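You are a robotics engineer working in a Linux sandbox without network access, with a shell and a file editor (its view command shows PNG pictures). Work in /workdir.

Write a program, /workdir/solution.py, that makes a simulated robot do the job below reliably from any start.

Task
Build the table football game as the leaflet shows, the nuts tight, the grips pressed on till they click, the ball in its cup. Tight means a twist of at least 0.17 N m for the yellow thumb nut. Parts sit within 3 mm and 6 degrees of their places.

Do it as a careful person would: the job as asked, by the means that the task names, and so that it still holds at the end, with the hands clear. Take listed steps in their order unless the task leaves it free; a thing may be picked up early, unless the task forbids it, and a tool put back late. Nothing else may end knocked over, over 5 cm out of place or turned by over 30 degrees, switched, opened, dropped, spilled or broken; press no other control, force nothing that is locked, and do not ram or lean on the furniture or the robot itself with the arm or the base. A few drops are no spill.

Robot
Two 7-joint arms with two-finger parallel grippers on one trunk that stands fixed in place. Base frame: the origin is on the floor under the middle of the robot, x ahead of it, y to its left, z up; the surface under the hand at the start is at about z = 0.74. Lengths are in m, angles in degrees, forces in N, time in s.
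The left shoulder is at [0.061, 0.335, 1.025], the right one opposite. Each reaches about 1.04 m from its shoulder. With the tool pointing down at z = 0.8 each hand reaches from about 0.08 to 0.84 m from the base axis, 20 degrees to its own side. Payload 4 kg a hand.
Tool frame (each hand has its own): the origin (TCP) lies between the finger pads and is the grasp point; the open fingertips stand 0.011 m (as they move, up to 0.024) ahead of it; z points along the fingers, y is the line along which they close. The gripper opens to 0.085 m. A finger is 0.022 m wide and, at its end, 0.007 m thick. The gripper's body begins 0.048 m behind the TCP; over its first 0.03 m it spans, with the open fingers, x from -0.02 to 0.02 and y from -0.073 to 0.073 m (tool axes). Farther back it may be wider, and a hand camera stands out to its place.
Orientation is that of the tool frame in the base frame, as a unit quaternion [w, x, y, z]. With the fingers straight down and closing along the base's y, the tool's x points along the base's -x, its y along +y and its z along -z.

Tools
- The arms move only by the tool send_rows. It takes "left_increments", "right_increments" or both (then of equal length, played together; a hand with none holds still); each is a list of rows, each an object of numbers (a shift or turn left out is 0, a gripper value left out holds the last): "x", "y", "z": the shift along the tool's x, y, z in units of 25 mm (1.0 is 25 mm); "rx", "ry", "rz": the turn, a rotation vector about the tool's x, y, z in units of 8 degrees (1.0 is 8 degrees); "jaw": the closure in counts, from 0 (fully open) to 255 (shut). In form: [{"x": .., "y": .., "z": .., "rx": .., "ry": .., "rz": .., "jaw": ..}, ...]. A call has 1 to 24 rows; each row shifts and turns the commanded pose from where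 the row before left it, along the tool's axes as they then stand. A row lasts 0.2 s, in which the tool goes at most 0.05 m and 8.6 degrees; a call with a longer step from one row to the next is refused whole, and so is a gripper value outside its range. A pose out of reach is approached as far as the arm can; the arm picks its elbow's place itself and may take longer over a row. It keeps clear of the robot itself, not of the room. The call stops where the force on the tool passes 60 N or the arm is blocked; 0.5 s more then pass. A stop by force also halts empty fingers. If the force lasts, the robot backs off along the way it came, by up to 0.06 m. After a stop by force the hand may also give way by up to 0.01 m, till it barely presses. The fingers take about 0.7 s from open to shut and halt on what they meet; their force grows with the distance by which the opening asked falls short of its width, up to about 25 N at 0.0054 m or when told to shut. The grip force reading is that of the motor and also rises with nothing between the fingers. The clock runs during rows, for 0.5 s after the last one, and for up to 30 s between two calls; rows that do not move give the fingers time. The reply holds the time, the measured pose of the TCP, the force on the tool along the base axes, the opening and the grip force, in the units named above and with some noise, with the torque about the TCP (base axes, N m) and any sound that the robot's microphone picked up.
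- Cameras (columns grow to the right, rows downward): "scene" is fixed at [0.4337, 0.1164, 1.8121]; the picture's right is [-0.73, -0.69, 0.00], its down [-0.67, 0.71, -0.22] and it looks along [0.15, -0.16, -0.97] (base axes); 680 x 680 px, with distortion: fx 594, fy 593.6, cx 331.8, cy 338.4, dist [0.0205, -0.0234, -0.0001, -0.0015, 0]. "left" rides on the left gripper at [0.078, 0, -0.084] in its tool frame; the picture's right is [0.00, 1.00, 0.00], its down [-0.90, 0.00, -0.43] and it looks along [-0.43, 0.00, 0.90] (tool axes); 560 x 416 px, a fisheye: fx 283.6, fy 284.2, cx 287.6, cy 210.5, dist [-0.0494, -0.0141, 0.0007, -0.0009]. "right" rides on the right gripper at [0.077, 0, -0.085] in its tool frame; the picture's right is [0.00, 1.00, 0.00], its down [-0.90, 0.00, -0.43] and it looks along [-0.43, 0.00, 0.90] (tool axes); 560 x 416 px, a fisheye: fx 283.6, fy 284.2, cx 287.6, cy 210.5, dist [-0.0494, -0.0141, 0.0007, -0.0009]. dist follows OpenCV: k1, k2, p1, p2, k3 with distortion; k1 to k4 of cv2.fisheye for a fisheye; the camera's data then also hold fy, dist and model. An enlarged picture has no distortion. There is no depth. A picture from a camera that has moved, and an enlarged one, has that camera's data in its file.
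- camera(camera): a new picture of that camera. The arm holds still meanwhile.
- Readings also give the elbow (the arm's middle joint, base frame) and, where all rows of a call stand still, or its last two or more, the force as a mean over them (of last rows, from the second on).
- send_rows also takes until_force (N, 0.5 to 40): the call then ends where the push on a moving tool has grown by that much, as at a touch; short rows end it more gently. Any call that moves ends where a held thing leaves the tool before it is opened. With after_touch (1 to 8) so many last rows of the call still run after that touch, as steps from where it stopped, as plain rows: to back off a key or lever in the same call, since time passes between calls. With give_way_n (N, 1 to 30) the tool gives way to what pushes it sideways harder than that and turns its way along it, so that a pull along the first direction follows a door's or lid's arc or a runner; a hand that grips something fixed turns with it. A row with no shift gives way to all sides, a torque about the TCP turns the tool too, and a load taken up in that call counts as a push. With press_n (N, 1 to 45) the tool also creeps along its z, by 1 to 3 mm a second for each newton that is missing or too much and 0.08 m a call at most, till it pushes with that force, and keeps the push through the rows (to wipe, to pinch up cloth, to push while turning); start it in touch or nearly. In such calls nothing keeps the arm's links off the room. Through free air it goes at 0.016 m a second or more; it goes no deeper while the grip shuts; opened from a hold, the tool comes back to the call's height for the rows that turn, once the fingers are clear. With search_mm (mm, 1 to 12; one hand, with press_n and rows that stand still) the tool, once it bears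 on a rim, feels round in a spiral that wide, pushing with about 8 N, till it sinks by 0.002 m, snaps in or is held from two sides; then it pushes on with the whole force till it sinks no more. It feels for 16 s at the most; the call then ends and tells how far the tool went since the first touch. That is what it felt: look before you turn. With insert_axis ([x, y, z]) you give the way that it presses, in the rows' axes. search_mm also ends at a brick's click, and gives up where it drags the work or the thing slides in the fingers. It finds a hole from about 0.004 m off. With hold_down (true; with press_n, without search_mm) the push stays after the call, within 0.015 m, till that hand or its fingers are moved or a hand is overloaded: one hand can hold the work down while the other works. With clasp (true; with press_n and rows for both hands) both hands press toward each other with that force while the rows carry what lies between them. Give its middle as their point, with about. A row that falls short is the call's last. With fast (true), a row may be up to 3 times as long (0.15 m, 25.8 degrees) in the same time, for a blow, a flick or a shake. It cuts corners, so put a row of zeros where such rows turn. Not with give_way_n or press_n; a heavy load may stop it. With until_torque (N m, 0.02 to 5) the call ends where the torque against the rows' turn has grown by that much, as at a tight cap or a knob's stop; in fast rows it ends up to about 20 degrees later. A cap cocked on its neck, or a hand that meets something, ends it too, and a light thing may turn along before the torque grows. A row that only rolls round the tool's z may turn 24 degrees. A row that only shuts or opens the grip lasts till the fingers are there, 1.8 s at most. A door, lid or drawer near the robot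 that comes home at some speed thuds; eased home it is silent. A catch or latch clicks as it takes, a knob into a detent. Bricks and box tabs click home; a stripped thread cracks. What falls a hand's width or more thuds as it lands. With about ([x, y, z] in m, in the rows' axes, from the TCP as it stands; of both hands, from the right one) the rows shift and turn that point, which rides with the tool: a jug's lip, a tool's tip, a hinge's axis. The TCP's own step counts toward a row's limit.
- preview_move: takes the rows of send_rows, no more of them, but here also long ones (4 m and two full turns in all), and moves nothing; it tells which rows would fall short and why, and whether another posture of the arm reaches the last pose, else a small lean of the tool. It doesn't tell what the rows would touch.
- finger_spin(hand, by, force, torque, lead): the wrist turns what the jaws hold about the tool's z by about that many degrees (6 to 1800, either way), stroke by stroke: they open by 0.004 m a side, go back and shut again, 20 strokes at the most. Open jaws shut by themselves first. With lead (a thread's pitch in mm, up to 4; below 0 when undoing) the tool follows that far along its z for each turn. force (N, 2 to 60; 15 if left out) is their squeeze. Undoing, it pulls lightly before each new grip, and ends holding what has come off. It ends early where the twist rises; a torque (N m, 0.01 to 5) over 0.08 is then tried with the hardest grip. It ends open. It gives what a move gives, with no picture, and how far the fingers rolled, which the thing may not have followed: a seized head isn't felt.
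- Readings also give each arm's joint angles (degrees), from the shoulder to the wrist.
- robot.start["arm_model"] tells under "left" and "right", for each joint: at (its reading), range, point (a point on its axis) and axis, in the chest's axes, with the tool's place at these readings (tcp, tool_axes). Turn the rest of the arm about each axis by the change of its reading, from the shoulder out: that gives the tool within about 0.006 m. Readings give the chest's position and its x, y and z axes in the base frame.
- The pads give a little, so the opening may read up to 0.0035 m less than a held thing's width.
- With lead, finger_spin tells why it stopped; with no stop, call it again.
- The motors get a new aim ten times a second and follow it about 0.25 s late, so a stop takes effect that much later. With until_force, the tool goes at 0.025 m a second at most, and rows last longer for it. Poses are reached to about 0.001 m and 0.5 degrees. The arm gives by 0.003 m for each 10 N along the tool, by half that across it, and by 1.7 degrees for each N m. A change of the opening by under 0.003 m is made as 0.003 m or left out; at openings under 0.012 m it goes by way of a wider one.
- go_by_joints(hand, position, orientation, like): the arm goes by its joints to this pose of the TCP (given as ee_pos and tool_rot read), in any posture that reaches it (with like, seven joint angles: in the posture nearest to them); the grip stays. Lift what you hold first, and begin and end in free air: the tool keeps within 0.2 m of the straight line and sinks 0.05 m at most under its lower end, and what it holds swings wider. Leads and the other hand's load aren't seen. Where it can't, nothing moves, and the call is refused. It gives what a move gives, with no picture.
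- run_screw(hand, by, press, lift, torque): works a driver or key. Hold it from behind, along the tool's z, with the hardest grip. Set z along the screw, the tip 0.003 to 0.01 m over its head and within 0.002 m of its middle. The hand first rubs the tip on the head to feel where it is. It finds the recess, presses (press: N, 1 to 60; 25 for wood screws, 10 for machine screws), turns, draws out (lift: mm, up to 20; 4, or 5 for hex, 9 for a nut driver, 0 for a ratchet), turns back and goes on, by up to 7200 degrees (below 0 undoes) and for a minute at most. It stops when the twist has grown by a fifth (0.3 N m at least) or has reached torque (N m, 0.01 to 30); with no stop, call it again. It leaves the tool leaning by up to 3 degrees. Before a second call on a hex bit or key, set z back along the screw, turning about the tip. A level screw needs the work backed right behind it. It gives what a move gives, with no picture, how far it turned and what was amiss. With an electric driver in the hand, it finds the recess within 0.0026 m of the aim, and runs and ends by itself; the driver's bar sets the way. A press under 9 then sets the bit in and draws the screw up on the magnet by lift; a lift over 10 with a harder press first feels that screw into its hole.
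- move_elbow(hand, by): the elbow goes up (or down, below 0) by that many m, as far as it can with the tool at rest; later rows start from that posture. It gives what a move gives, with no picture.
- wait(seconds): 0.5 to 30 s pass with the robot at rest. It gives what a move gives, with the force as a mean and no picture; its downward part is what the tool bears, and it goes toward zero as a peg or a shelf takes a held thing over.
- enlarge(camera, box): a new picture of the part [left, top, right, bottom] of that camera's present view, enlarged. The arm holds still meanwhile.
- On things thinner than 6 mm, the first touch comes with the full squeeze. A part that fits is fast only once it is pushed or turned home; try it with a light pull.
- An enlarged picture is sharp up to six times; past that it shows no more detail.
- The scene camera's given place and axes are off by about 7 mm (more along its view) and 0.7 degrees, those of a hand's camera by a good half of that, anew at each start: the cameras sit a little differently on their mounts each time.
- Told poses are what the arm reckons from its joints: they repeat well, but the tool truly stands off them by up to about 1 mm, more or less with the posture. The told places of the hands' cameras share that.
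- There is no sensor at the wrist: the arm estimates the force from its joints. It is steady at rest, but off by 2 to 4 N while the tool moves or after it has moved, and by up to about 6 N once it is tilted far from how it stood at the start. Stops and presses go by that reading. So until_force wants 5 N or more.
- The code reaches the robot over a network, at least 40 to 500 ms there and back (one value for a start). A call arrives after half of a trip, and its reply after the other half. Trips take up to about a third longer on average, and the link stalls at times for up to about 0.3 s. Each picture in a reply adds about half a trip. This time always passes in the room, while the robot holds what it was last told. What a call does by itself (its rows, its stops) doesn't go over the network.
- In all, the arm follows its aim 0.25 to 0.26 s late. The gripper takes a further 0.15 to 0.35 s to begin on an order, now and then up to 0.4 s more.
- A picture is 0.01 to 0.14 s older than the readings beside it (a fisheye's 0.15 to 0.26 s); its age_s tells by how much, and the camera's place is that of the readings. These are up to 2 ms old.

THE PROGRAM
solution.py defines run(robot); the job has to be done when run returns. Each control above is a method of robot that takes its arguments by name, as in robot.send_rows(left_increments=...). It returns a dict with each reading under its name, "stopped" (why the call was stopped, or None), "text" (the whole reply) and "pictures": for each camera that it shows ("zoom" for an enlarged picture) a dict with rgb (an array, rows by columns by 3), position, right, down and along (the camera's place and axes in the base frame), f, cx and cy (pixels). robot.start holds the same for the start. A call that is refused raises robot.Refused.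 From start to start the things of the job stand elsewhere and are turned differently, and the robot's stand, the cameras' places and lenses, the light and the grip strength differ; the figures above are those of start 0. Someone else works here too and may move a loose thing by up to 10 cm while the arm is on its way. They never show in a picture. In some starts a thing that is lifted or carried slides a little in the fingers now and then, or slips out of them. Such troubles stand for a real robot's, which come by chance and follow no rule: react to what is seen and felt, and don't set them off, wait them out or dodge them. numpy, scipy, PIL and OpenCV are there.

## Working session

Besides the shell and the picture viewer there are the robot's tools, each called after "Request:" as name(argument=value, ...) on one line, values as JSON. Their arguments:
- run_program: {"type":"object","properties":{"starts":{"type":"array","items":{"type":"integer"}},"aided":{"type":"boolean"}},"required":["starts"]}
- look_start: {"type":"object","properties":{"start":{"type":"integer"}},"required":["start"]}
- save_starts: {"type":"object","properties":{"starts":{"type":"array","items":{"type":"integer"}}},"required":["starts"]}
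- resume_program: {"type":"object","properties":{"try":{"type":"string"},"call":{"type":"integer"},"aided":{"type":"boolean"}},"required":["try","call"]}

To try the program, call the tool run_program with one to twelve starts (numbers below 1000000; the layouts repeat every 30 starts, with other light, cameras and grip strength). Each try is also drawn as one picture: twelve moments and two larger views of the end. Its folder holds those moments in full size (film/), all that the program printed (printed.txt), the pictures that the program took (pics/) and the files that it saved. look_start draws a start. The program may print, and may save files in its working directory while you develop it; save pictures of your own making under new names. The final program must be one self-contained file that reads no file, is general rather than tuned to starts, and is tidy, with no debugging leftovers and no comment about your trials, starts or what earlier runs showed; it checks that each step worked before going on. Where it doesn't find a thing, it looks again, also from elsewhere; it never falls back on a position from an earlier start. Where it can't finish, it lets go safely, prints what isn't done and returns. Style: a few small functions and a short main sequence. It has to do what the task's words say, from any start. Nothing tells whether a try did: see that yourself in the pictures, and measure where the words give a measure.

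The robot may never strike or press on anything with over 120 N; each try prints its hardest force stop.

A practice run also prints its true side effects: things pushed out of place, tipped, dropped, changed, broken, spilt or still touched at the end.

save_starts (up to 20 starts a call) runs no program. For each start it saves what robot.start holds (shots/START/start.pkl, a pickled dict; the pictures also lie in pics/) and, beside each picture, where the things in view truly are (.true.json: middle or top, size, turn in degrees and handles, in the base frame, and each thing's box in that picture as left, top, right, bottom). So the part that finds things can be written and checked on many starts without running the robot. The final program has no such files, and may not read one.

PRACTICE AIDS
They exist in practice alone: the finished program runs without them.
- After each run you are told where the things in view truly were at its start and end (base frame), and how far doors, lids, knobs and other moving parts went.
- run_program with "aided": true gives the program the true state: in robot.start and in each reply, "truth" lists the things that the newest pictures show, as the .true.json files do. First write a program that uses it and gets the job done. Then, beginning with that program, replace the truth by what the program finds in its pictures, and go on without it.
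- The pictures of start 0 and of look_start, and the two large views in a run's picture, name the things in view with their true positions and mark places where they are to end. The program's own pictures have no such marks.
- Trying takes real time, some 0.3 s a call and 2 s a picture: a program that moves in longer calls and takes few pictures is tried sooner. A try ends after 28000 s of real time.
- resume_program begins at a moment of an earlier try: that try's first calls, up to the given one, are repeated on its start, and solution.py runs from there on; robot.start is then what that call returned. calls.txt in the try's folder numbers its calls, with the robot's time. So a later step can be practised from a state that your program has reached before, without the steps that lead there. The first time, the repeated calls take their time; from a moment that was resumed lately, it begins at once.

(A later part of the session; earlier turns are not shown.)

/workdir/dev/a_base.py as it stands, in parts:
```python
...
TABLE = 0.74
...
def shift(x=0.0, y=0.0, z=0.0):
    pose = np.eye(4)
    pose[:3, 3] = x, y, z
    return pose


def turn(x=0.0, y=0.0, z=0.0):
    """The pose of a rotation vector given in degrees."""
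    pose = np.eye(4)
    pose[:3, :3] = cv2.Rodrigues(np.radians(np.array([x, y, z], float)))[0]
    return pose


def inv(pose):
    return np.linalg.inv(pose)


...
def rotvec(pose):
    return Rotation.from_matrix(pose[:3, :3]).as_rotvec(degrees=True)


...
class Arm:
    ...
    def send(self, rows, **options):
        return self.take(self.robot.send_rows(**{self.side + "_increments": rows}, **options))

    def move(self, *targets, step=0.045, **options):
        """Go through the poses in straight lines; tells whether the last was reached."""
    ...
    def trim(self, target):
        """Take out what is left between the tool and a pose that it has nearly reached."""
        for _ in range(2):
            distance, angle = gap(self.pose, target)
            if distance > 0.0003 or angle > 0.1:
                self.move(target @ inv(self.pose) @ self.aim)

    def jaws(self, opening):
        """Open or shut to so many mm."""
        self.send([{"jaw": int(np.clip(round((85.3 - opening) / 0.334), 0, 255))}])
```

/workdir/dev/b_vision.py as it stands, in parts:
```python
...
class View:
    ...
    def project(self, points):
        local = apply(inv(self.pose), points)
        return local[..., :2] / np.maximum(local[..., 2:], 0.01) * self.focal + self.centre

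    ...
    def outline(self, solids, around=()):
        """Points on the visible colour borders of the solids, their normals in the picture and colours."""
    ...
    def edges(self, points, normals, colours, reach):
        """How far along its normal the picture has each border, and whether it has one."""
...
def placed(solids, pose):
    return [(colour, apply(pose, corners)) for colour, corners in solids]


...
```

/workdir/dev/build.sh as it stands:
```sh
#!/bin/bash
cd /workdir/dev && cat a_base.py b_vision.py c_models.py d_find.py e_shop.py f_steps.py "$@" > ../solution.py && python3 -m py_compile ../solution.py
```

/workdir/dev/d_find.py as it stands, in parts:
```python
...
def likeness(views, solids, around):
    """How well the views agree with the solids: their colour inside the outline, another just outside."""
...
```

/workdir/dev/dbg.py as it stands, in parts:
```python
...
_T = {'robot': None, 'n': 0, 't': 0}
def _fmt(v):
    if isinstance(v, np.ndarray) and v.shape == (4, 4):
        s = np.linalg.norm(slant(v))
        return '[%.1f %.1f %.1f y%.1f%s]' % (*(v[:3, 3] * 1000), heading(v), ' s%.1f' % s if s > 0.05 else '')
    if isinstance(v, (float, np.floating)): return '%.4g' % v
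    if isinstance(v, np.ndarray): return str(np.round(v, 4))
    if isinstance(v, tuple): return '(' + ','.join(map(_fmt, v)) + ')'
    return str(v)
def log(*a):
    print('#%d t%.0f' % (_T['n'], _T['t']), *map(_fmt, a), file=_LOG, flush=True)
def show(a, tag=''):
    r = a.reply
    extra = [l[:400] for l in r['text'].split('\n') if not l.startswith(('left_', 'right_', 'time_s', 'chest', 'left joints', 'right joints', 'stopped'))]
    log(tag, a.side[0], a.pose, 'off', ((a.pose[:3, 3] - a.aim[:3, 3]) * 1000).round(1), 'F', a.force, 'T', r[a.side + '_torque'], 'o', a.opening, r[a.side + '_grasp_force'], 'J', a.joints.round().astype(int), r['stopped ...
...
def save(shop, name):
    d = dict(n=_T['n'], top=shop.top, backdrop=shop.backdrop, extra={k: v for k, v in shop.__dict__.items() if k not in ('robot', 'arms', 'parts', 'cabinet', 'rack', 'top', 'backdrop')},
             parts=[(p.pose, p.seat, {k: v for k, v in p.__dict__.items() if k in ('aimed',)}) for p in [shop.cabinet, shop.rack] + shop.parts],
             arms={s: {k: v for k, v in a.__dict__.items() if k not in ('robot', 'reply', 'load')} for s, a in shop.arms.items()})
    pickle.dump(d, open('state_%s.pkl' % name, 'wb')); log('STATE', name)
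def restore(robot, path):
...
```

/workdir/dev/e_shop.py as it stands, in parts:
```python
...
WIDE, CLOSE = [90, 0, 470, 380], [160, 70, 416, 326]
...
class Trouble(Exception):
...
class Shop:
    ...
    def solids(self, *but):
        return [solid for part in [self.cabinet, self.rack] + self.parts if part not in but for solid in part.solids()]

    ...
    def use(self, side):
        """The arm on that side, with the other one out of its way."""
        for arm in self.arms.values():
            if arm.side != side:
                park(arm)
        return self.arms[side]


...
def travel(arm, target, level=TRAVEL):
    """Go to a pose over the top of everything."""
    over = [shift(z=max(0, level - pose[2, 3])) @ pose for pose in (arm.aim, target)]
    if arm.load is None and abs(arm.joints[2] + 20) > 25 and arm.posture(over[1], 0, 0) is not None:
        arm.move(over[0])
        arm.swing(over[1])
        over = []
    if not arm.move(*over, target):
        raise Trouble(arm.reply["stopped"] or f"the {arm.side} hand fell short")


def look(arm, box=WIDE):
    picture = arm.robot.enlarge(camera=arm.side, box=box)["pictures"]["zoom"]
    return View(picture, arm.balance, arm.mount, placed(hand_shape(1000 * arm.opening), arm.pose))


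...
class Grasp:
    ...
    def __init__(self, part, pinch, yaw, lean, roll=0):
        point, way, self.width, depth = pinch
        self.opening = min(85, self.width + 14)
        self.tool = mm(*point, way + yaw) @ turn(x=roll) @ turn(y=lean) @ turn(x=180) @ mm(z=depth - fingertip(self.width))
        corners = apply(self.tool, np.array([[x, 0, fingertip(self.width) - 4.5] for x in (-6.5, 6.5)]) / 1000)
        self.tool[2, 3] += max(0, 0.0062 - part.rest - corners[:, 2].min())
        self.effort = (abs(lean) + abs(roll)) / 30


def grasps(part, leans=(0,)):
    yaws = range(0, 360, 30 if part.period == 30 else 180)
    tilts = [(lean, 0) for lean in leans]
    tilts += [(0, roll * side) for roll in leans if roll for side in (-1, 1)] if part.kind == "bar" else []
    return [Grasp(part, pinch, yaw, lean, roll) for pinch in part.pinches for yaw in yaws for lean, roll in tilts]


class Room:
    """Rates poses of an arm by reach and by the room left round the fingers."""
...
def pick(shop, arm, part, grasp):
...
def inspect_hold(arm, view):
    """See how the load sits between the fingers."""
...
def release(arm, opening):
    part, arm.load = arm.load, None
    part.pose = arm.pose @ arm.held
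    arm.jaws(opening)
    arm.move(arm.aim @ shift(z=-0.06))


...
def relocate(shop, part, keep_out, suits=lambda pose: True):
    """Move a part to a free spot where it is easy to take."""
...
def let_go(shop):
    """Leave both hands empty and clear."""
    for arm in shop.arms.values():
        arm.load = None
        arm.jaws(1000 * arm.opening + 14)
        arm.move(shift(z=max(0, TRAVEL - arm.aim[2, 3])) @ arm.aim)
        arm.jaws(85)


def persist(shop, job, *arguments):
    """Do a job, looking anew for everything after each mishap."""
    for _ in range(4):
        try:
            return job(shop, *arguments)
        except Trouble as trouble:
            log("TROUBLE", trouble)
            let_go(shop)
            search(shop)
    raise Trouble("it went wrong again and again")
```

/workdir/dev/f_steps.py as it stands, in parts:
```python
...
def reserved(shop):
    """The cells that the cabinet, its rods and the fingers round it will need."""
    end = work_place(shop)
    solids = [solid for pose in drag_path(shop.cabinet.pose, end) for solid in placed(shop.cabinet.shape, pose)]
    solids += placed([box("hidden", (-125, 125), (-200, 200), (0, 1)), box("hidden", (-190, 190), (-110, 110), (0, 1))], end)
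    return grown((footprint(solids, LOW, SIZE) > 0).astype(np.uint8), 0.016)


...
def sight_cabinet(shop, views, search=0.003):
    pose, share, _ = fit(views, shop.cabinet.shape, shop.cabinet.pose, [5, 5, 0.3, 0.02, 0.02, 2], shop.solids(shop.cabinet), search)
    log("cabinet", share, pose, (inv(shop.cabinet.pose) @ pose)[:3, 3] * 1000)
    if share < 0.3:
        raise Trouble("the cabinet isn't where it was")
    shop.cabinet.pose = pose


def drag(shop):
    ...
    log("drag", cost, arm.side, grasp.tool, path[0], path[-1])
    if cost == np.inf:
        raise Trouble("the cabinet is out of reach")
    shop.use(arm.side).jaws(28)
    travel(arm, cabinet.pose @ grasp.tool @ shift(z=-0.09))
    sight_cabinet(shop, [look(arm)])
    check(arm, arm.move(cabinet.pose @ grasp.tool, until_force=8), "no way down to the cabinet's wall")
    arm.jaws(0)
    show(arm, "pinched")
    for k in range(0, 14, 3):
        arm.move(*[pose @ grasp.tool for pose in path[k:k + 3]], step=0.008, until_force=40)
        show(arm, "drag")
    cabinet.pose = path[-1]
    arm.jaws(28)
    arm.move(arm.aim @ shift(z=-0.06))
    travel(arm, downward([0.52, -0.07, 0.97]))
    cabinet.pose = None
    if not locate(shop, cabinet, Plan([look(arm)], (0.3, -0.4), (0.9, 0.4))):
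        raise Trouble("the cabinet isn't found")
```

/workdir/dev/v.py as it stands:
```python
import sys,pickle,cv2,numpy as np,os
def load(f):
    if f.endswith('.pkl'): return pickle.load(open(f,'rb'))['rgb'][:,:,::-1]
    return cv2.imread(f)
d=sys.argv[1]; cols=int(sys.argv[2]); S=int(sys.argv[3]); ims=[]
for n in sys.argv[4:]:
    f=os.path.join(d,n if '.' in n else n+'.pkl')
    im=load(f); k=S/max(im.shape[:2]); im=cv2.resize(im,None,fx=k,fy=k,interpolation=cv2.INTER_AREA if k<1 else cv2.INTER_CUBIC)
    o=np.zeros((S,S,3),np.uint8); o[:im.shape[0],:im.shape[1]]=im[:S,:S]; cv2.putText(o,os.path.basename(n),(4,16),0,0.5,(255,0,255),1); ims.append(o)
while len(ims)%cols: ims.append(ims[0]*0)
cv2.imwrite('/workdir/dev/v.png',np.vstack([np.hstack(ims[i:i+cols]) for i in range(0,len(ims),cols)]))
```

```bash
cd /workdir && grep -v "locate" runs/010_start0/log.txt | cut -c1-230; echo; grep -v "locate\|inspect" runs/010_start18/log.txt | cut -c1-230
```

```text
#22 t53 calibrate right 0.9234 [698.7 -41.0 740.0 y-87.9] [2.1 2.1 -9.9 y-0.0 s0.2]
#45 t95 calibrate left 0.8957 [698.4 -41.9 739.9 y-87.9 s0.1] [-0.3 6.5 5.5 y-0.3 s0.2]
#45 t95 STATE survey
#51 t131 inspect blue goal 0.842 [547.9 -305.1 740.0 y160.5] (0.0004272,0.4831)
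#56 t140 grasp blue goal 0.0415 42
#58 t144 hold blue goal 0.7709 0.9699 [-2.5409 -0.4746  0.4738] [ 1.0200e-02  1.5351e+00 -5.0000e-04]
#64 t156 inspect blue score bar 0.5689 [463.8 -245.1 740.0 y58.7] (0.0001848,0.02422)
#69 t164 grasp blue score bar 0.0139 14
#71 t168 hold blue score bar 0.4912 0.7159 [ 0.0371 -0.3753 -0.1132] [ 0.024  -0.2452 -0.0226]
#78 t186 inspect top rail 0.5175 [463.5 -16.7 740.0 y95.3] (0.001665,0.2501)
#83 t195 grasp top rail 0.0139 14
#85 t199 hold top rail 0.817 1 [0.     0.3983 0.539 ] [-0.0108 -0.4924 -0.0129]
#92 t215 inspect top rail 0.4881 [533.4 -56.4 740.0 y88.5] (0.0001765,0.04525)
#97 t224 grasp top rail 0.0139 14
#99 t229 hold top rail 0.7884 0.9618 [0.     0.8894 0.0657] [-0.0269  0.3473  0.0964]
#102 t236 STATE cleared
#102 t236 drag 1.509 right [65.0 -86.0 62.3 y180.0] [698.4 -41.9 739.9 y-87.9] [530.0 -70.0 740.0 y-90.0]
#106 t245 cabinet 0.9114 [698.3 -40.9 740.2 y-87.9 s0.1] [-1.0237 -0.0931  0.2915]
#108 t252 pinched r [615.2 -108.2 804.7 y91.9 s0.4] off [0.4 0.8 2.1] F [-2.2 -0.7  2.5] T [-0.09, 0.13, -0.02] o 0.0119 25 J [  5  57 -35  69  32  63  50] None
#109 t254 drag r [593.2 -114.1 805.0 y91.3 s0.4] off [0. 0. 0.] F [4.2 1.5 1.5] T [-0.23, 0.23, -0.12] o 0.0119 24.8 J [  4  55 -34  76  32  59  47] None
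#110 t256 drag r [551.3 -119.5 805.2 y91.9 s0.5] off [1.9 0.5 2.9] F [5.6 0.7 4.4] T [0.02, 0.27, 0.02] o 0.0119 24.9 J [  4  50 -34  86  33  54  44] None
#111 t258 drag r [511.3 -125.7 805.2 y91.3 s0.3] off [ 1.4 -0.1  2.9] F [5.9 0.5 5.7] T [-0.03, 0.24, -0.11] o 0.0119 25 J [  4  46 -34  94  33  49  40] None
#112 t261 drag r [472.8 -131.1 805.1 y90.8 s0.6] off [2.5 0.2 2.8] F [5.5 2.4 3.5] T [-0.01, 0.15, -0.08] o 0.0119 24.9 J [  4  43 -34 102  33  44  36] None
#113 t263 drag r [446.3 -135.8 805.5 y90.1 s0.8] off [0. 0. 0.] F [6.3 0.9 3.7] T [-0.22, 0.24, -0.33] o 0.0119 24.8 J [  4  40 -33 108  33  41  33] None
#128 t298 calibrate left 0.8808 [532.4 -72.3 740.0 y-90.0] [-0.7 6.8 5.7 y-0.3 s0.2]
#141 t325 calibrate right 0.8606 [532.5 -71.3 740.0 y-90.1] [2.4 1.4 -9.6 y0.0 s0.2]
#141 t325 STATE dragged

#22 t49 calibrate right 0.9208 [705.4 59.5 740.0 y-179.8] [0.2 0.4 2.0 y-0.1 s0.1]
#43 t84 calibrate left 0.9177 [706.1 58.8 740.0 y-179.8 s0.1] [4.2 -0.4 1.2 y0.1 s0.4]
#43 t84 STATE survey
#54 t127 grasp red score bar 0.0141 14
#56 t130 hold red score bar 0.4 0.6526 [-0.1887 -0.3971 -0.2653] [-0.0096 -0.2502 -0.0585]
#67 t148 grasp blue score bar 0.0141 14
#69 t151 hold blue score bar 0.5109 0.7277 [ 0.1697 -0.0889 -0.0918] [ 0.0141 -0.5408 -0.0391]
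#81 t176 grasp top rail 0.0141 14
#83 t180 hold top rail 0.8252 1 [-0.      0.4422  0.5809] [-0.0141 -0.8048 -0.134 ]
#95 t202 grasp top rail 0.0141 14
#97 t207 hold top rail 0.7752 0.952 [0.     1.2547 0.5448] [-0.0371 -0.5985 -0.0021]
#100 t213 STATE cleared
#100 t213 drag 1.53 left [146.0 -52.0 62.3 y90.0] [706.1 58.8 740.0 y-179.8] [530.0 -70.0 740.0 y-90.0]
#103 t218 cabinet 0.9277 [705.7 59.0 740.0 y-179.8] [ 0.441  -0.1894 -0.0005]
#105 t224 pinched l [559.2 110.9 800.0 y-89.8 s0.5] off [-0.3  0.5 -2.4] F [ 1.6 -0.2  2.7] T [0.0, -0.12, -0.08] o 0.012 44.9 J [  4  52 -36  84  35  55  40] None
#106 t226 drag l [533.0 91.4 800.3 y-88.7 s0.5] off [ 0.6  2.  -2. ] F [2.7 0.1 2.4] T [0.35, 0.11, 0.09] o 0.012 44.9 J [  7  51 -35  87  34  54  36] None
#107 t231 drag l [483.2 -3.9 800.1 y-65.9 s0.2] off [-0.9  1.4 -2.2] F [1.5 3.3 3.3] T [-0.23, 0.01, -0.26] o 0.012 44.7 J [ 22  50 -30  84  29  53   6] None
#108 t236 drag l [462.0 -97.0 800.0 y-41.5 s0.3] off [-1.2  0.4 -2.3] F [0.2 2.9 0.2] T [0.05, -0.06, -0.85] o 0.012 44.9 J [ 36  54 -22  73  22  57 -20] None
#109 t239 drag l [464.7 -175.6 800.1 y-17.4 s0.3] off [-1.6  0.2 -2.2] F [1.1 1.5 0.9] T [-0.6, -0.22, -0.5] o 0.012 44.5 J [ 45  60 -16  55  16  66 -42] None
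#110 t242 drag l [476.0 -216.0 800.1 y-1.5 s0.2] off [-2.   0.  -2.2] F [ 0.4 -0.1  2.2] T [0.18, -0.14, -0.9] o 0.0124 45.1 J [ 49  66 -12  40  12  74 -56] None
#124 t269 calibrate left 0.8706 [533.2 -72.8 740.0 y-92.2] [3.5 -0.5 1.1 y0.2 s0.4]
#137 t293 calibrate right 0.879 [532.6 -72.2 740.0 y-92.1] [0.6 -0.2 2.0 y-0.2 s0.2]
#137 t293 STATE dragged
```

```bash
cd /workdir
python3 - <<'E'
p='/workdir/dev/f_steps.py';s=open(p).read()
a=s.index('    show(arm, "pinched")');b=s.index('    cabinet.pose = path[-1]')
s=s[:a]+'''    arm.move(*[pose @ grasp.tool for pose in path], step=0.008, until_force=30)
'''+s[b:]
s+='''

# ---------------------------------------------------------------- mounting

ENTRY = {"goal": 52, "rod": 11, "rail": 24, "nut": 12, "bar": 12, "ball": 12, "grip": 0}


def free_seats(shop, part):
    taken = [other.seat for other in shop.parts if other.seat is not None and other.kind == part.kind]
    return [seat for seat in part.seats if not any(seat is other for other in taken)]


def ways(shop, part, room, pose, leans=(0,)):
    """The easiest grasp that takes the part from this pose to a seat: (cost, grasp, seat, turn there)."""
    options = [(np.inf, None, None, 0)]
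    for grasp in grasps(part, leans):
        cost = room.cost(pose @ grasp.tool, grasp.opening) + grasp.effort
        for seat in free_seats(shop, part)[:1] if cost < np.inf else []:
            for yaw in range(0, 360, max(90, part.period)):
                there = room.cost(shop.cabinet.pose @ seat @ turn(z=yaw) @ grasp.tool, grasp.width + 8)
                options.append((cost + there, grasp, seat, yaw))
    return min(options, key=lambda option: option[0])


def bring(shop, part, leans=(0,)):
    """Take the part and hold it over its seat; gives the grasp, the seat and the part's pose there."""
    arm = shop.use(part.side)
    room = Room(shop, arm, part)
    if ways(shop, part, room, part.pose, leans)[0] == np.inf:
        relocate(shop, part, reserved(shop), lambda spot: ways(shop, part, room, spot, leans)[0] < np.inf)
    cost, grasp, seat, yaw = ways(shop, part, room, part.pose, leans)
    log("way", part.name, cost, grasp and grasp.tool, seat, yaw)
    if grasp is None:
        raise Trouble(f"the {part.name} can't be brought to its seat")
    pick(shop, arm, part, grasp)
    return arm, grasp, seat, seat @ turn(z=yaw)


def aim_at(shop, arm, place, height):
    """Hover over a place in the cabinet, look at both it and the load, and give the tool's pose there."""
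    travel(arm, shift(z=height) @ shop.cabinet.pose @ place @ inv(arm.held))
    view = look(arm)
    view.blind += [("hidden", corners) for _, corners in placed(arm.load.shape, arm.pose @ arm.held)]
    sight_cabinet(shop, [view])
    arm.held = inspect_hold(arm, look(arm, CLOSE)) @ arm.held
    return shop.cabinet.pose @ place @ inv(arm.held)


def mount(shop, part):
    arm, grasp, seat, place = bring(shop, part)
    entry = ENTRY[part.kind] / 1000
    tool = aim_at(shop, arm, place, entry + 0.025)
    above = shift(z=entry + 0.004) @ tool
    arm.move(above, until_force=6)
    arm.trim(above)
    show(arm, "above")
    arm.move(shift(z=-entry - 0.007) @ arm.aim, step=0.002, until_force=6)
    show(arm, "down")
    log("short by", 1000 * (arm.pose[:3, 3] - tool[:3, 3]))
    if arm.pose[2, 3] - tool[2, 3] > 0.003:
        arm.send([{}] * 4, press_n=10, search_mm=4)
        arm.aim = arm.pose
        show(arm, "search")
        log("short by", 1000 * (arm.pose[:3, 3] - tool[:3, 3]))
    release(arm, grasp.width + 8)
    part.pose, part.seat = shop.cabinet.pose @ place, seat
    view = look(arm, CLOSE)
    pose, share, _ = fit([view], part.shape, part.pose, [3, 3, 3, 2, 2, 2], shop.solids(part), 0.004)
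    log("seated", part.name, share, likeness([view], placed(part.shape, pose), shop.solids(part)), (inv(part.pose) @ pose)[:3, 3] * 1000, rotvec(inv(part.pose) @ pose))
'''
open(p,'w').write(s)
p='/workdir/dev/e_shop.py';s=open(p).read()
s=s.replace("self.effort = (abs(lean) + abs(roll)) / 30","self.effort = (abs(lean) + abs(roll)) / 30 + (way == 90 and part.kind == \"goal\")")
open(p,'w').write(s)
E
cat >> dev/dbg.py <<'E'
_fit = fit
def fit(views, solids, guess, freedom, around=(), search=0.006, mount_freedom=None):
    out = _fit(views, solids, guess, freedom, around, search, mount_freedom)
    if len(views) <= 2:
        v = views[-1]; im = np.clip(v.rgb * 190, 0, 255).astype('u1')[:, :, ::-1].copy()
        P, n, c = v.outline(placed(solids, out[0]), around)
        if len(P):
            m, f = v.edges(P, n, c, 3)
            for u, mm_, ff in zip(v.project(P), m, f):
                cv2.circle(im, tuple(np.round(u * 8).astype(int)), 5, (255, 255, 0) if ff and abs(mm_) < 1.5 else (255, 0, 255), -1, shift=3)
        os.makedirs('f', exist_ok=True); k = 0
        while os.path.exists('f/%d_%d.jpg' % (_T['n'], k)): k += 1
        cv2.imwrite('f/%d_%d.jpg' % (_T['n'], k), im, [1, 92])
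    return out
np.set_printoptions(suppress=True, precision=2, linewidth=200)
E
sed -i 's/return str(np.round(v, 4))/return str(np.round(v, 2))/' dev/dbg.py
cat > dev/x2.py <<'E'
def run(robot):
    shop=restore(robot,'010_start0/state_dragged.pkl')
    for p in shop.parts[:8]:
        persist(shop,mount,p)
        save(shop,p.name.replace(' ','_'))
E
dev/build.sh dbg.py x2.py
```

```text
(no output)
```

Request:
resume_program(try="010_start0", call=141)

```text
start 0: the program crashed; ended at 596 s after 122 calls; force stops 0; side effects: none; picture: runs/011_start0/film.png
truly, at the start (base frame, m): football cabinet middle [0.683, -0.043, 0.784], turned -88.0 degrees; red defence rod middle [0.663, 0.234, 0.783], turned -90.0 degrees; blue attack rod middle [0.686, 0.194, 0.783], turned 90.0 degrees; red attack rod middle [0.663, 0.326, 0.783], turned -90.0 degrees; blue defence rod middle [0.686, 0.286, 0.783], turned 90.0 degrees; red goal middle [0.89, -0.215, 0.766], turned 156.0 degrees; red score bar middle [0.501, -0.505, 0.757], turned -135.0 degrees; top rail middle [0.464, -0.017, 0.746], turned 95.0 degrees; blue goal middle [0.548, -0.305, 0.766], turned 161.0 degrees; blue score bar middle [0.464, -0.246, 0.757], turned -31.0 degrees; top rail middle [0.533, -0.057, 0.746], turned -92.0 degrees; small ball middle [0.573, 0.26, 0.795], turned -90.0 degrees; red rod grip middle [0.788, -0.298, 0.749], turned -80.0 degrees; blue rod grip middle [0.712, -0.348, 0.749], turned 60.0 degrees; red rod grip middle [0.622, -0.45, 0.749], turned -70.0 degrees; blue rod grip middle [0.529, -0.41, 0.749], turned 81.0 degrees
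truly, at the end (base frame, m): football cabinet middle [0.518, -0.072, 0.784], turned -90.0 degrees; red defence rod middle [0.663, 0.234, 0.783], turned -90.0 degrees; blue attack rod middle [0.686, 0.194, 0.783], turned 90.0 degrees; red attack rod middle [0.663, 0.326, 0.783], turned -90.0 degrees; blue defence rod middle [0.686, 0.286, 0.783], turned 90.0 degrees; red goal middle [0.9, -0.432, 0.761], turned 19.0 degrees; red score bar middle [0.501, -0.505, 0.757], turned -135.0 degrees; top rail middle [0.475, 0.329, 0.746], turned 95.0 degrees; blue goal middle [0.489, -0.344, 0.766], turned 117.0 degrees; blue score bar middle [0.597, -0.555, 0.757], turned -31.0 degrees; top rail middle [0.673, 0.401, 0.746], turned 178.0 degrees; small ball middle [0.573, 0.26, 0.795], turned -90.0 degrees; red rod grip middle [0.788, -0.298, 0.749], turned -80.0 degrees; blue rod grip middle [0.712, -0.348, 0.749], turned 60.0 degrees; red rod grip middle [0.622, -0.45, 0.749], turned -70.0 degrees; blue rod grip middle [0.529, -0.41, 0.749], turned 81.0 degrees
Traceback (most recent call last):
  File "solution.py", line 1097, in run
    persist(shop,mount,p)
    ~~~~~~~^^^^^^^^^^^^^^
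  File "solution.py", line 882, in persist
    raise Trouble("it went wrong again and again")
<run_path>.Trouble: it went wrong again and again
```

```bash
cd /workdir && grep -v "locate" runs/011_start0/log.txt | cut -c1-260; grep "locate red goal" runs/011_start0/log.txt; ls runs/011_start0 runs/011_start0/film; head -30 runs/011_start0/calls.txt | tail -5
```

```text
#146 t338 inspect red goal 0.6591 [890.5 -214.7 740.0 y156.3] (0.0005223,0.0572)
#151 t347 grasp red goal 0.0739 74
#152 t349 TROUBLE the right hand fell short
#156 t356 SOUND heard: thud
#179 t414 inspect red goal 0.1965 [883.3 -419.9 740.0 y107.0] (0.002869,2.293)
#179 t414 TROUBLE the red goal isn't where it was
#206 t479 inspect red goal 0.1972 [883.3 -419.6 740.0 y107.0] (0.003199,3.482)
#206 t479 TROUBLE the red goal isn't where it was
#237 t549 inspect red goal 0.2004 [883.2 -420.1 740.0 y107.0] (0.002616,2.014)
#239 t554 TROUBLE no way down to the red goal (stopped in row 2 (right hand): the force on the tool changed by as much as was asked; the commanded pose now lies on the row's line, as far along as the tool got)
#176 t391 locate red goal 0.1644 [881.1 -418.1 740.0 y104.7]
#203 t455 locate red goal 0.168 [880.8 -417.7 740.0 y103.5]
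#234 t525 locate red goal 0.164 [881.6 -418.1 740.0 y104.9]
#263 t595 locate red goal 0.1473 [887.5 -418.3 740.0 y106.5]
runs/011_start0:
calls.txt
f
film
film.png
log.txt
pics
printed.txt
solution.py
v

runs/011_start0/film:
00_0s.png
01_36s.png
02_55s.png
03_79s.png
04_127s.png
05_161s.png
06_199s.png
07_256s.png
08_317s.png
09_410s.png
10_480s.png
11_596s.png
26 60.8 s send_rows
27 63.3 s go_by_joints
28 64.7 s send_rows
29 65.0 s enlarge
30 67.7 s send_rows
```

View /workdir/runs/011_start0/film.png

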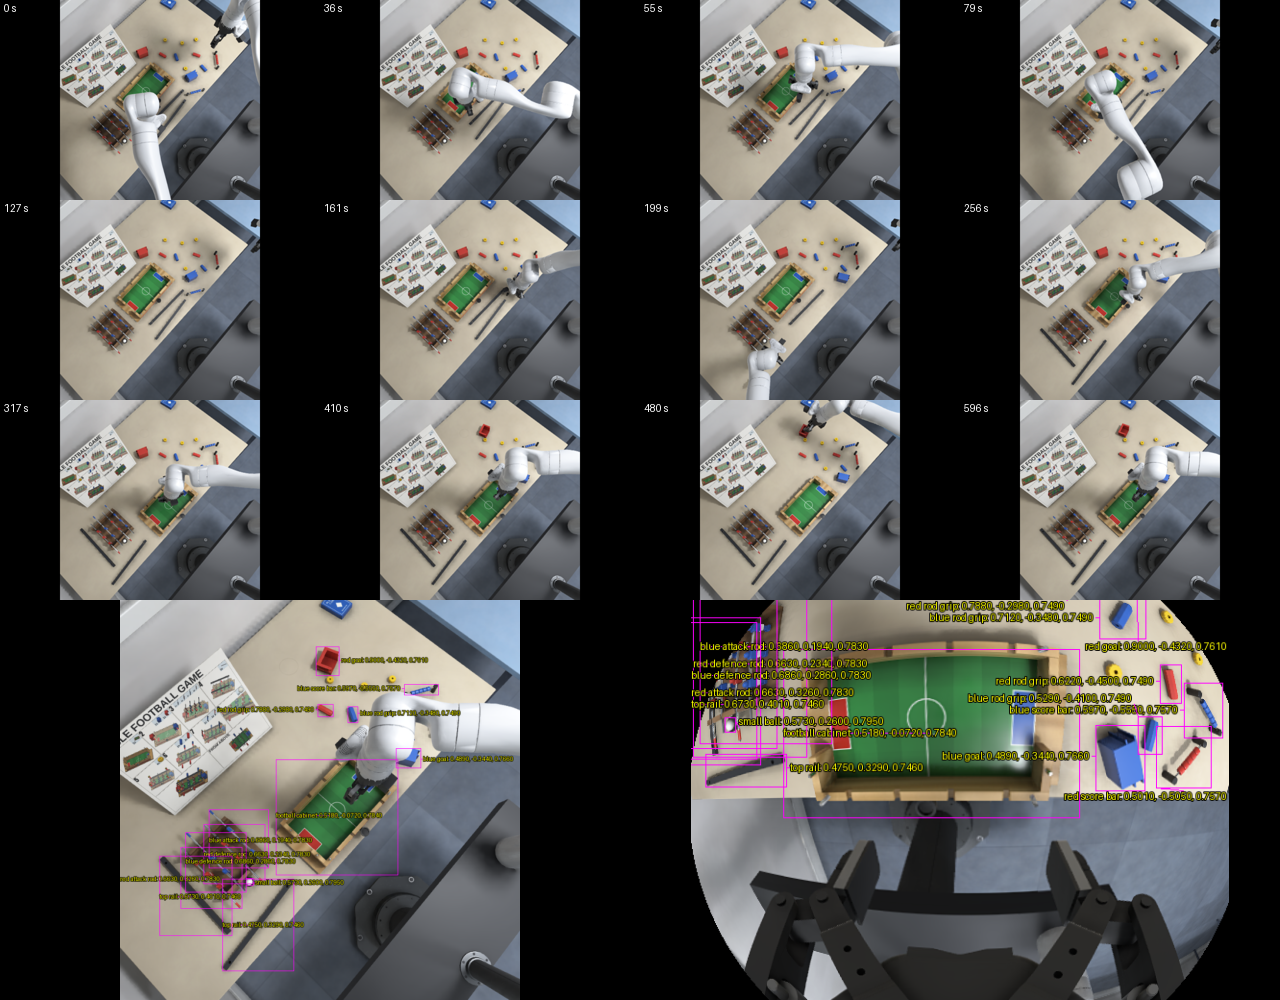

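```bash
cd /workdir && python3 - <<'E'
p='/workdir/dev/e_shop.py';s=open(p).read()
s=s.replace('''    if not arm.move(*over, target):
''','''    if not arm.move(*over, target):
        show(arm, "SHORT"); log(*over, target, arm.reply["text"][-600:])
''')
s=s.replace('''        arm.load = None
        arm.jaws(1000 * arm.opening + 14)''','''        if arm.load is not None:
            arm.move(shift(z=TABLE - arm.aim[2, 3]) @ arm.aim, until_force=6)
        arm.load = None
        arm.jaws(1000 * arm.opening + 14)''')
s=s.replace('''            log("TROUBLE", trouble)
''','''            log("TROUBLE", trouble)
            if STRICT: raise
''')
open(p,'w').write(s)
E
echo "STRICT = False" >> dev/dbg.py; sed -i '1i STRICT=True' dev/x2.py; dev/build.sh dbg.py x2.py
```

```text
(no output)
```

Request:
resume_program(try="010_start0", call=141)

```text
start 0: the program ran to its end; ended at 671 s after 169 calls; force stops 0; side effects: none; picture: runs/012_start0/film.png
truly, at the start (base frame, m): football cabinet middle [0.683, -0.043, 0.784], turned -88.0 degrees; red defence rod middle [0.663, 0.234, 0.783], turned -90.0 degrees; blue attack rod middle [0.686, 0.194, 0.783], turned 90.0 degrees; red attack rod middle [0.663, 0.326, 0.783], turned -90.0 degrees; blue defence rod middle [0.686, 0.286, 0.783], turned 90.0 degrees; red goal middle [0.89, -0.215, 0.766], turned 156.0 degrees; red score bar middle [0.501, -0.505, 0.757], turned -135.0 degrees; top rail middle [0.464, -0.017, 0.746], turned 95.0 degrees; blue goal middle [0.548, -0.305, 0.766], turned 161.0 degrees; blue score bar middle [0.464, -0.246, 0.757], turned -31.0 degrees; top rail middle [0.533, -0.057, 0.746], turned -92.0 degrees; small ball middle [0.573, 0.26, 0.795],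 turned -90.0 degrees; red rod grip middle [0.788, -0.298, 0.749], turned -80.0 degrees; blue rod grip middle [0.712, -0.348, 0.749], turned 60.0 degrees; red rod grip middle [0.622, -0.45, 0.749], turned -70.0 degrees; blue rod grip middle [0.529, -0.41, 0.749], turned 81.0 degrees
truly, at the end (base frame, m): football cabinet middle [0.513, -0.069, 0.784], turned -92.0 degrees; red defence rod middle [0.52, 0.029, 0.786], turned -92.0 degrees; blue attack rod middle [0.541, -0.038, 0.786], turned 88.0 degrees; red attack rod middle [0.512, -0.102, 0.786], turned -92.0 degrees; blue defence rod middle [0.538, -0.169, 0.786], turned 88.0 degrees; red goal middle [0.533, 0.087, 0.778], turned 88.0 degrees; red score bar middle [0.501, -0.505, 0.757], turned -135.0 degrees; top rail middle [0.441, -0.067, 0.81], turned 88.0 degrees; blue goal middle [0.523, -0.227, 0.778], turned -91.0 degrees; blue score bar middle [0.597, -0.555, 0.757], turned -31.0 degrees; top rail middle [0.441, -0.067, 0.822], turned 88.0 degrees; small ball middle [0.573, 0.26, 0.795], turned -90.0 degrees; red rod grip middle [0.788, -0.298, 0.749], turned -80.0 degrees; blue rod grip middle [0.712, -0.348, 0.749], turned 60.0 degrees; red rod grip middle [0.622, -0.45, 0.749], turned -70.0 degrees; blue rod grip middle [0.529, -0.41, 0.749], turned 81.0 degrees
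```

```bash
cd /workdir && cat runs/012_start0/log.txt | cut -c1-400
```

```text
#146 t338 inspect red goal 0.701 [890.6 -214.6 740.0 y156.2] (0.0003285,0.03384)
#151 t348 grasp red goal 0.0739 74
#153 t353 hold red goal 0.688 0.8589 [-1.02 -0.3   0.42] [ 0.02  0.25 -0.03]
#156 t361 way red goal 2.815 [12.0 -0.0 48.6 y180.0] [-157.5 0.0 12.0 y180.0] 0
#159 t365 inspect red goal 0.2248 [658.9 -615.7 740.0 y156.4] (0.000985,0.1995)
#164 t375 grasp red goal 0.0609 61
#166 t381 cabinet 0.8692 [532.6 -71.5 739.9 y-90.1] [ 0.14  0.05 -0.13]
#167 t381 hold red goal 0.5697 0.7224 [ 2.73  0.33 -2.72] [-0.1  -4.54  0.1 ]
#170 t386 above r [533.3 99.7 853.5 y-90.2 s4.5] off [-3.  -1.1  0.7] F [-1.5 -0.1  1.9] T [-0.07, -0.15, 0.2] o 0.0609 25.1 J [  46   57    6   49   -2   76 -132] None
#171 t390 down r [533.7 99.9 833.5 y-90.1 s4.4] off [0. 0. 0.] F [-0.8 -1.2  3.9] T [0.05, -0.08, 0.27] o 0.0609 24.8 J [  46   58    6   51   -2   74 -132] stopped in row 13 (right hand): the force on the tool changed by as much as was asked; the commanded pose now lies on the row's line, as far along as the tool got
#171 t390 short by [ 0.59 -0.47 35.89]
#172 t401 search r [533.6 96.8 800.7 y-91.1 s0.4] off [0. 0. 0.] F [-1.3  0.5  2.9] T [-0.19, -0.25, 0.04] o 0.0612 24.8 J [  44   58    5   58   -5   64 -131] stopped in row 4 (right hand): it sank and bears again, or is held from two sides; the commanded pose is now the measured one the right tool went since the first touch: [0.0002, -0.0032, -0.0323]
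#172 t401 short by [ 0.49 -3.57  3.09]
#175 t404 seated red goal 0.7605 0.9206 [ 0.03 -0.38 -1.62] [ 0.11 -0.62 -0.65]
#175 t404 STATE red_goal
#175 t404 way blue goal 2.127 [12.0 -0.0 48.6 y180.0] [157.5 0.0 12.0 y0.0] 0
#180 t413 inspect blue goal 0.5554 [488.8 -344.7 740.0 y116.6] (0.001368,0.5838)
#185 t422 grasp blue goal 0.0612 61
#188 t430 cabinet 0.8642 [532.6 -71.2 740.0 y-90.1] [-0.32 -0.    0.18]
#189 t430 hold blue goal 0.4984 0.6746 [0.54 0.04 0.83] [ 0.12 -0.06 -0.1 ]
#192 t435 above r [532.6 -242.2 857.6 y89.6 s0.2] off [-0.8 -0.6 -0.2] F [-1.6 -0.2  1.8] T [0.0, -0.2, 0.17] o 0.0612 24.5 J [-20  46 -52  94  41  60  44] None
#194 t443 down r [532.9 -241.1 801.0 y89.6 s0.2] off [0. 0. 0.] F [-1.3 -0.3  3.1] T [-0.03, -0.11, 0.03] o 0.0612 24.9 J [-18  51 -48  97  46  53  41] stopped in row 6 (right hand): the force on the tool changed by as much as was asked; the commanded pose now lies on the row's line, as far along as the tool got
#194 t443 short by [ 0.52  0.19 -0.66]
#197 t446 seated blue goal 0.6848 0.8999 [-0.23  0.49 -1.02] [-0.02 -0.58  0.13]
#197 t446 STATE blue_goal
#200 t452 way red defence rod 0.509 [-0.0 -0.0 17.2 y180.0] [-97.5 0.0 56.0 y-90.0] 0
#203 t457 inspect red defence rod 0.4321 [674.6 233.9 795.5 y180.0] (0.000643,0.04657)
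#208 t467 grasp red defence rod 0.0061 6
#210 t470 cabinet 0.7954 [532.8 -72.4 740.1 y-89.9] [1.21 0.17 0.04]
#211 t470 hold red defence rod 0.1896 0.4561 [-0.38  0.42  0.04] [-0.   -1.01  0.  ]
#214 t476 above l [533.5 25.2 828.2 y0.0 s1.0] off [ 0.9 -0.6 -0.4] F [-0.7  1.1 -0.4] T [-0.08, -0.07, -0.09] o 0.0061 23.3 J [ 23  48 -18  79  17  56 -45] None
#215 t478 down l [533.6 26.3 815.7 y-0.0 s0.7] off [0. 0. 0.] F [-0.1  3.8  0.9] T [-0.2, 0.09, 0.11] o 0.0061 23.2 J [ 23  48 -18  79  17  54 -45] stopped in row 10 (left hand): the force on the tool changed by as much as was asked; the commanded pose now lies on the row's line, as far along as the tool got
#215 t478 short by [0.4  0.76 2.45]
#218 t481 seated red defence rod 0.5851 0.3913 [ 0.16 -1.13  2.02] [-0.59 -0.87  0.09]
#218 t481 STATE red_defence_rod
#218 t481 way blue attack rod 0.01053 [24.0 0.0 17.2 y0.0] [-32.5 0.0 56.0 y90.0] 0
#221 t486 inspect blue attack rod 0.4847 [674.0 194.0 795.5 y-0.1] (0.00103,0.08426)
#226 t495 grasp blue attack rod 0.0061 6
#228 t499 cabinet 0.8044 [532.3 -72.5 739.8 y-90.0] [ 0.13 -0.44 -0.24]
#229 t499 hold blue attack rod 0.2134 0.4656 [ 0.32  0.55 -0.15] [-0.01 -1.09  0.02]
#232 t504 above l [556.0 -39.6 827.9 y0.1 s1.2] off [-0.1 -1.2 -0.2] F [ 0.8  1.4 -0.8] T [-0.16, 0.12, -0.01] o 0.0061 23.4 J [ 29  54 -17  64  16  64 -47] None
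#233 t507 down l [556.3 -39.5 815.0 y0.1 s1.0] off [0. 0. 0.] F [ 1.2  1.6 -0.2] T [-0.18, 0.13, 0.06] o 0.0061 23.5 J [ 29  55 -17  64  16  62 -47] stopped in row 10 (left hand): the force on the tool changed by as much as was asked; the commanded pose now lies on the row's line, as far along as the tool got
#233 t507 short by [ 0.03 -0.04  2.57]
#236 t510 seated blue attack rod 0.6074 0.7161 [0.67 0.27 3.34] [0.72 0.35 0.23]
#236 t510 STATE blue_attack_rod
#236 t510 way red attack rod 0.5123 [-24.0 -0.0 17.2 y180.0] [32.5 0.0 56.0 y-90.0] 0
#239 t516 inspect red attack rod 0.4452 [674.1 325.3 795.5 y179.9] (0.001422,0.09158)
#244 t525 grasp red attack rod 0.0061 6
#246 t529 cabinet 0.8283 [532.2 -72.2 740.0 y-89.9] [-0.31 -0.15  0.12]
#247 t529 hold red attack rod 0.2734 0.5859 [ 0.63  0.46 -0.32] [-0.01 -2.11  0.02]
#250 t534 above l [556.0 -104.5 827.2 y0.2 s1.8] off [ 0.2  0.6 -0.4] F [ 0.7  0.9 -1.3] T [-0.03, 0.05, -0.04] o 0.0061 23.1 J [ 36  60 -16  52  16  70 -50] None
#251 t537 down l [554.7 -104.8 815.9 y0.3 s1.8] off [0. 0. 0.] F [0.  0.4 2.1] T [-0.06, 0.11, 0.05] o 0.0061 23 J [ 36  60 -16  52  16  68 -50] stopped in row 9 (left hand): the force on the tool changed by as much as was asked; the commanded pose now lies on the row's line, as far along as the tool got
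#251 t537 short by [-1.06 -0.59  3.44]
#252 t554 search l [553.0 -102.8 814.9 y1.8 s2.5] off [0. 0. 0.] F [2.7 3.3 6.9] T [0.02, 0.03, -0.45] o 0.0061 23 J [ 37  59 -14  54  15  66 -52] None the left tool went since the first touch: [-0.002, 0.002, -0.0008]
#252 t554 short by [-2.76  1.41  2.44]
#255 t558 seated red attack rod 0.5472 0.6116 [ 2.79 -1.16  3.01] [ 3.27 -0.64  0.77]
#255 t558 STATE red_attack_rod
#255 t558 way blue defence rod 0.01627 [0.0 0.0 17.2 y0.0] [97.5 0.0 56.0 y90.0] 0
#258 t564 inspect blue defence rod 0.4823 [674.1 286.0 795.5 y0.2] (0.0008825,0.1282)
#263 t573 grasp blue defence rod 0.0061 6
#265 t578 cabinet 0.7801 [533.0 -70.3 739.9 y-89.5] [-1.88  0.79 -0.02]
#266 t578 hold blue defence rod 0.1118 0.3653 [0.1  0.47 0.1 ] [-0.   -1.53  0.01]
#269 t583 above l [534.2 -167.9 828.8 y0.8 s1.4] off [ 0.5 -0.4 -0.3] F [-0.3  1.1  0. ] T [-0.03, 0.03, -0.12] o 0.0061 23 J [ 43  64 -12  39  12  76 -52] None
#270 t586 down l [535.0 -168.2 815.9 y0.6 s1.0] off [0. 0. 0.] F [0.4 0.5 1.4] T [-0.04, 0.13, -0.03] o 0.0061 23.3 J [ 43  66 -14  40  14  75 -52] stopped in row 10 (left hand): the force on the tool changed by as much as was asked; the commanded pose now lies on the row's line, as far along as the tool got
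#270 t586 short by [ 0.63 -0.86  2.28]
#273 t589 seated blue defence rod 0.5573 0.7696 [ 0.21 -1.08  1.78] [-0.33  0.16  0.18]
#273 t589 STATE blue_defence_rod
#273 t589 way top rail 0.01801 [-60.0 -0.0 26.3 y180.0] [0.0 -86.0 64.0 y0.0] 180
#276 t595 inspect top rail 0.5678 [474.5 329.9 740.0 y95.4] (0.001488,0.3073)
#281 t604 grasp top rail 0.0139 14
#283 t609 cabinet 0.7094 [533.0 -70.0 739.8 y-89.5] [-0.31  0.06 -0.14]
#284 t609 hold top rail 0.02218 0.4077 [0.   0.47 0.01] [-0.01  0.25 -0.01]
#287 t614 above l [448.4 -130.1 857.7 y-89.4 s0.4] off [-0.1  0.2 -1.2] F [ 0.3  0.9 -1.2] T [-0.09, 0.08, 0.01] o 0.0139 24.9 J [ 34  54 -35  65  30  70  22] None
#288 t618 down l [448.5 -130.4 829.6 y-89.4 s0.4] off [0. 0. 0.] F [-0.4  0.7  2.1] T [-0.02, 0.01, 0.01] o 0.0139 24.9 J [ 34  56 -34  66  30  66  21] stopped in row 16 (left hand): the force on the tool changed by as much as was asked; the commanded pose now lies on the row's line, as far along as the tool got
#288 t618 short by [ 0.47  0.13 -0.2 ]
#291 t621 seated top rail 0.4744 0.3552 [ 0.   -0.38  0.2 ] [ 0.04 -0.39  0.09]
#291 t621 STATE top_rail
#291 t621 way top rail 4.001 [60.0 0.0 26.3 y0.0] [0.0 -86.0 64.0 y0.0] 0
#294 t628 inspect top rail 0.5329 [672.0 400.5 740.0 y-1.9] (0.0005032,0.3832)
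#299 t637 grasp top rail 0.0139 14
#301 t642 cabinet 0.7529 [533.5 -70.1 739.7 y-89.5] [ 0.11  0.53 -0.08]
#302 t642 hold top rail 0.02221 0.4351 [0.   0.33 0.02] [-0.01  0.17 -0.  ]
#305 t647 above l [448.7 -130.7 857.9 y-89.6 s0.4] off [-0.6  0.7  0. ] F [-1.8  1.5  1.1] T [-0.12, -0.2, 0.03] o 0.0139 24.7 J [ 35  54 -34  64  29  70  22] None
#306 t651 down l [448.4 -130.8 842.1 y-89.6 s0.2] off [0. 0. 0.] F [0.1 2.  0.2] T [-0.07, 0.08, -0.06] o 0.0139 24.4 J [ 35  55 -33  66  29  67  22] stopped in row 12 (left hand): the force on the tool changed by as much as was asked; the commanded pose now lies on the row's line, as far along as the tool got
#306 t651 short by [-0.08  0.43 12.03]
#307 t666 search l [438.3 -126.6 841.2 y-91.5 s1.4] off [0. 0. 0.] F [ 9.3 -1.3  7.1] T [0.13, -0.11, -0.22] o 0.0139 24.8 J [ 36  53 -32  70  30  65  22] None the left tool went since the first touch: [-0.0103, 0.0043, -0.0008]
#307 t666 short by [-10.18   4.63  11.13]
#310 t670 seated top rail 0.76 0.2726 [ 0.   -6.66 -0.04] [ 0.    0.01 -2.33]
#310 t670 STATE top_rail
```

```bash
cd /workdir && python3 dev/v.py runs/012_start0/f 4 400 159_0.jpg 167_0.jpg 189_0.jpg 175_0.jpg 211_0.jpg 247_0.jpg 284_0.jpg 283_0.jpg 203_0.jpg 218_0.jpg 291_0.jpg 276_0.jpg
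```

```text
(no output)
```

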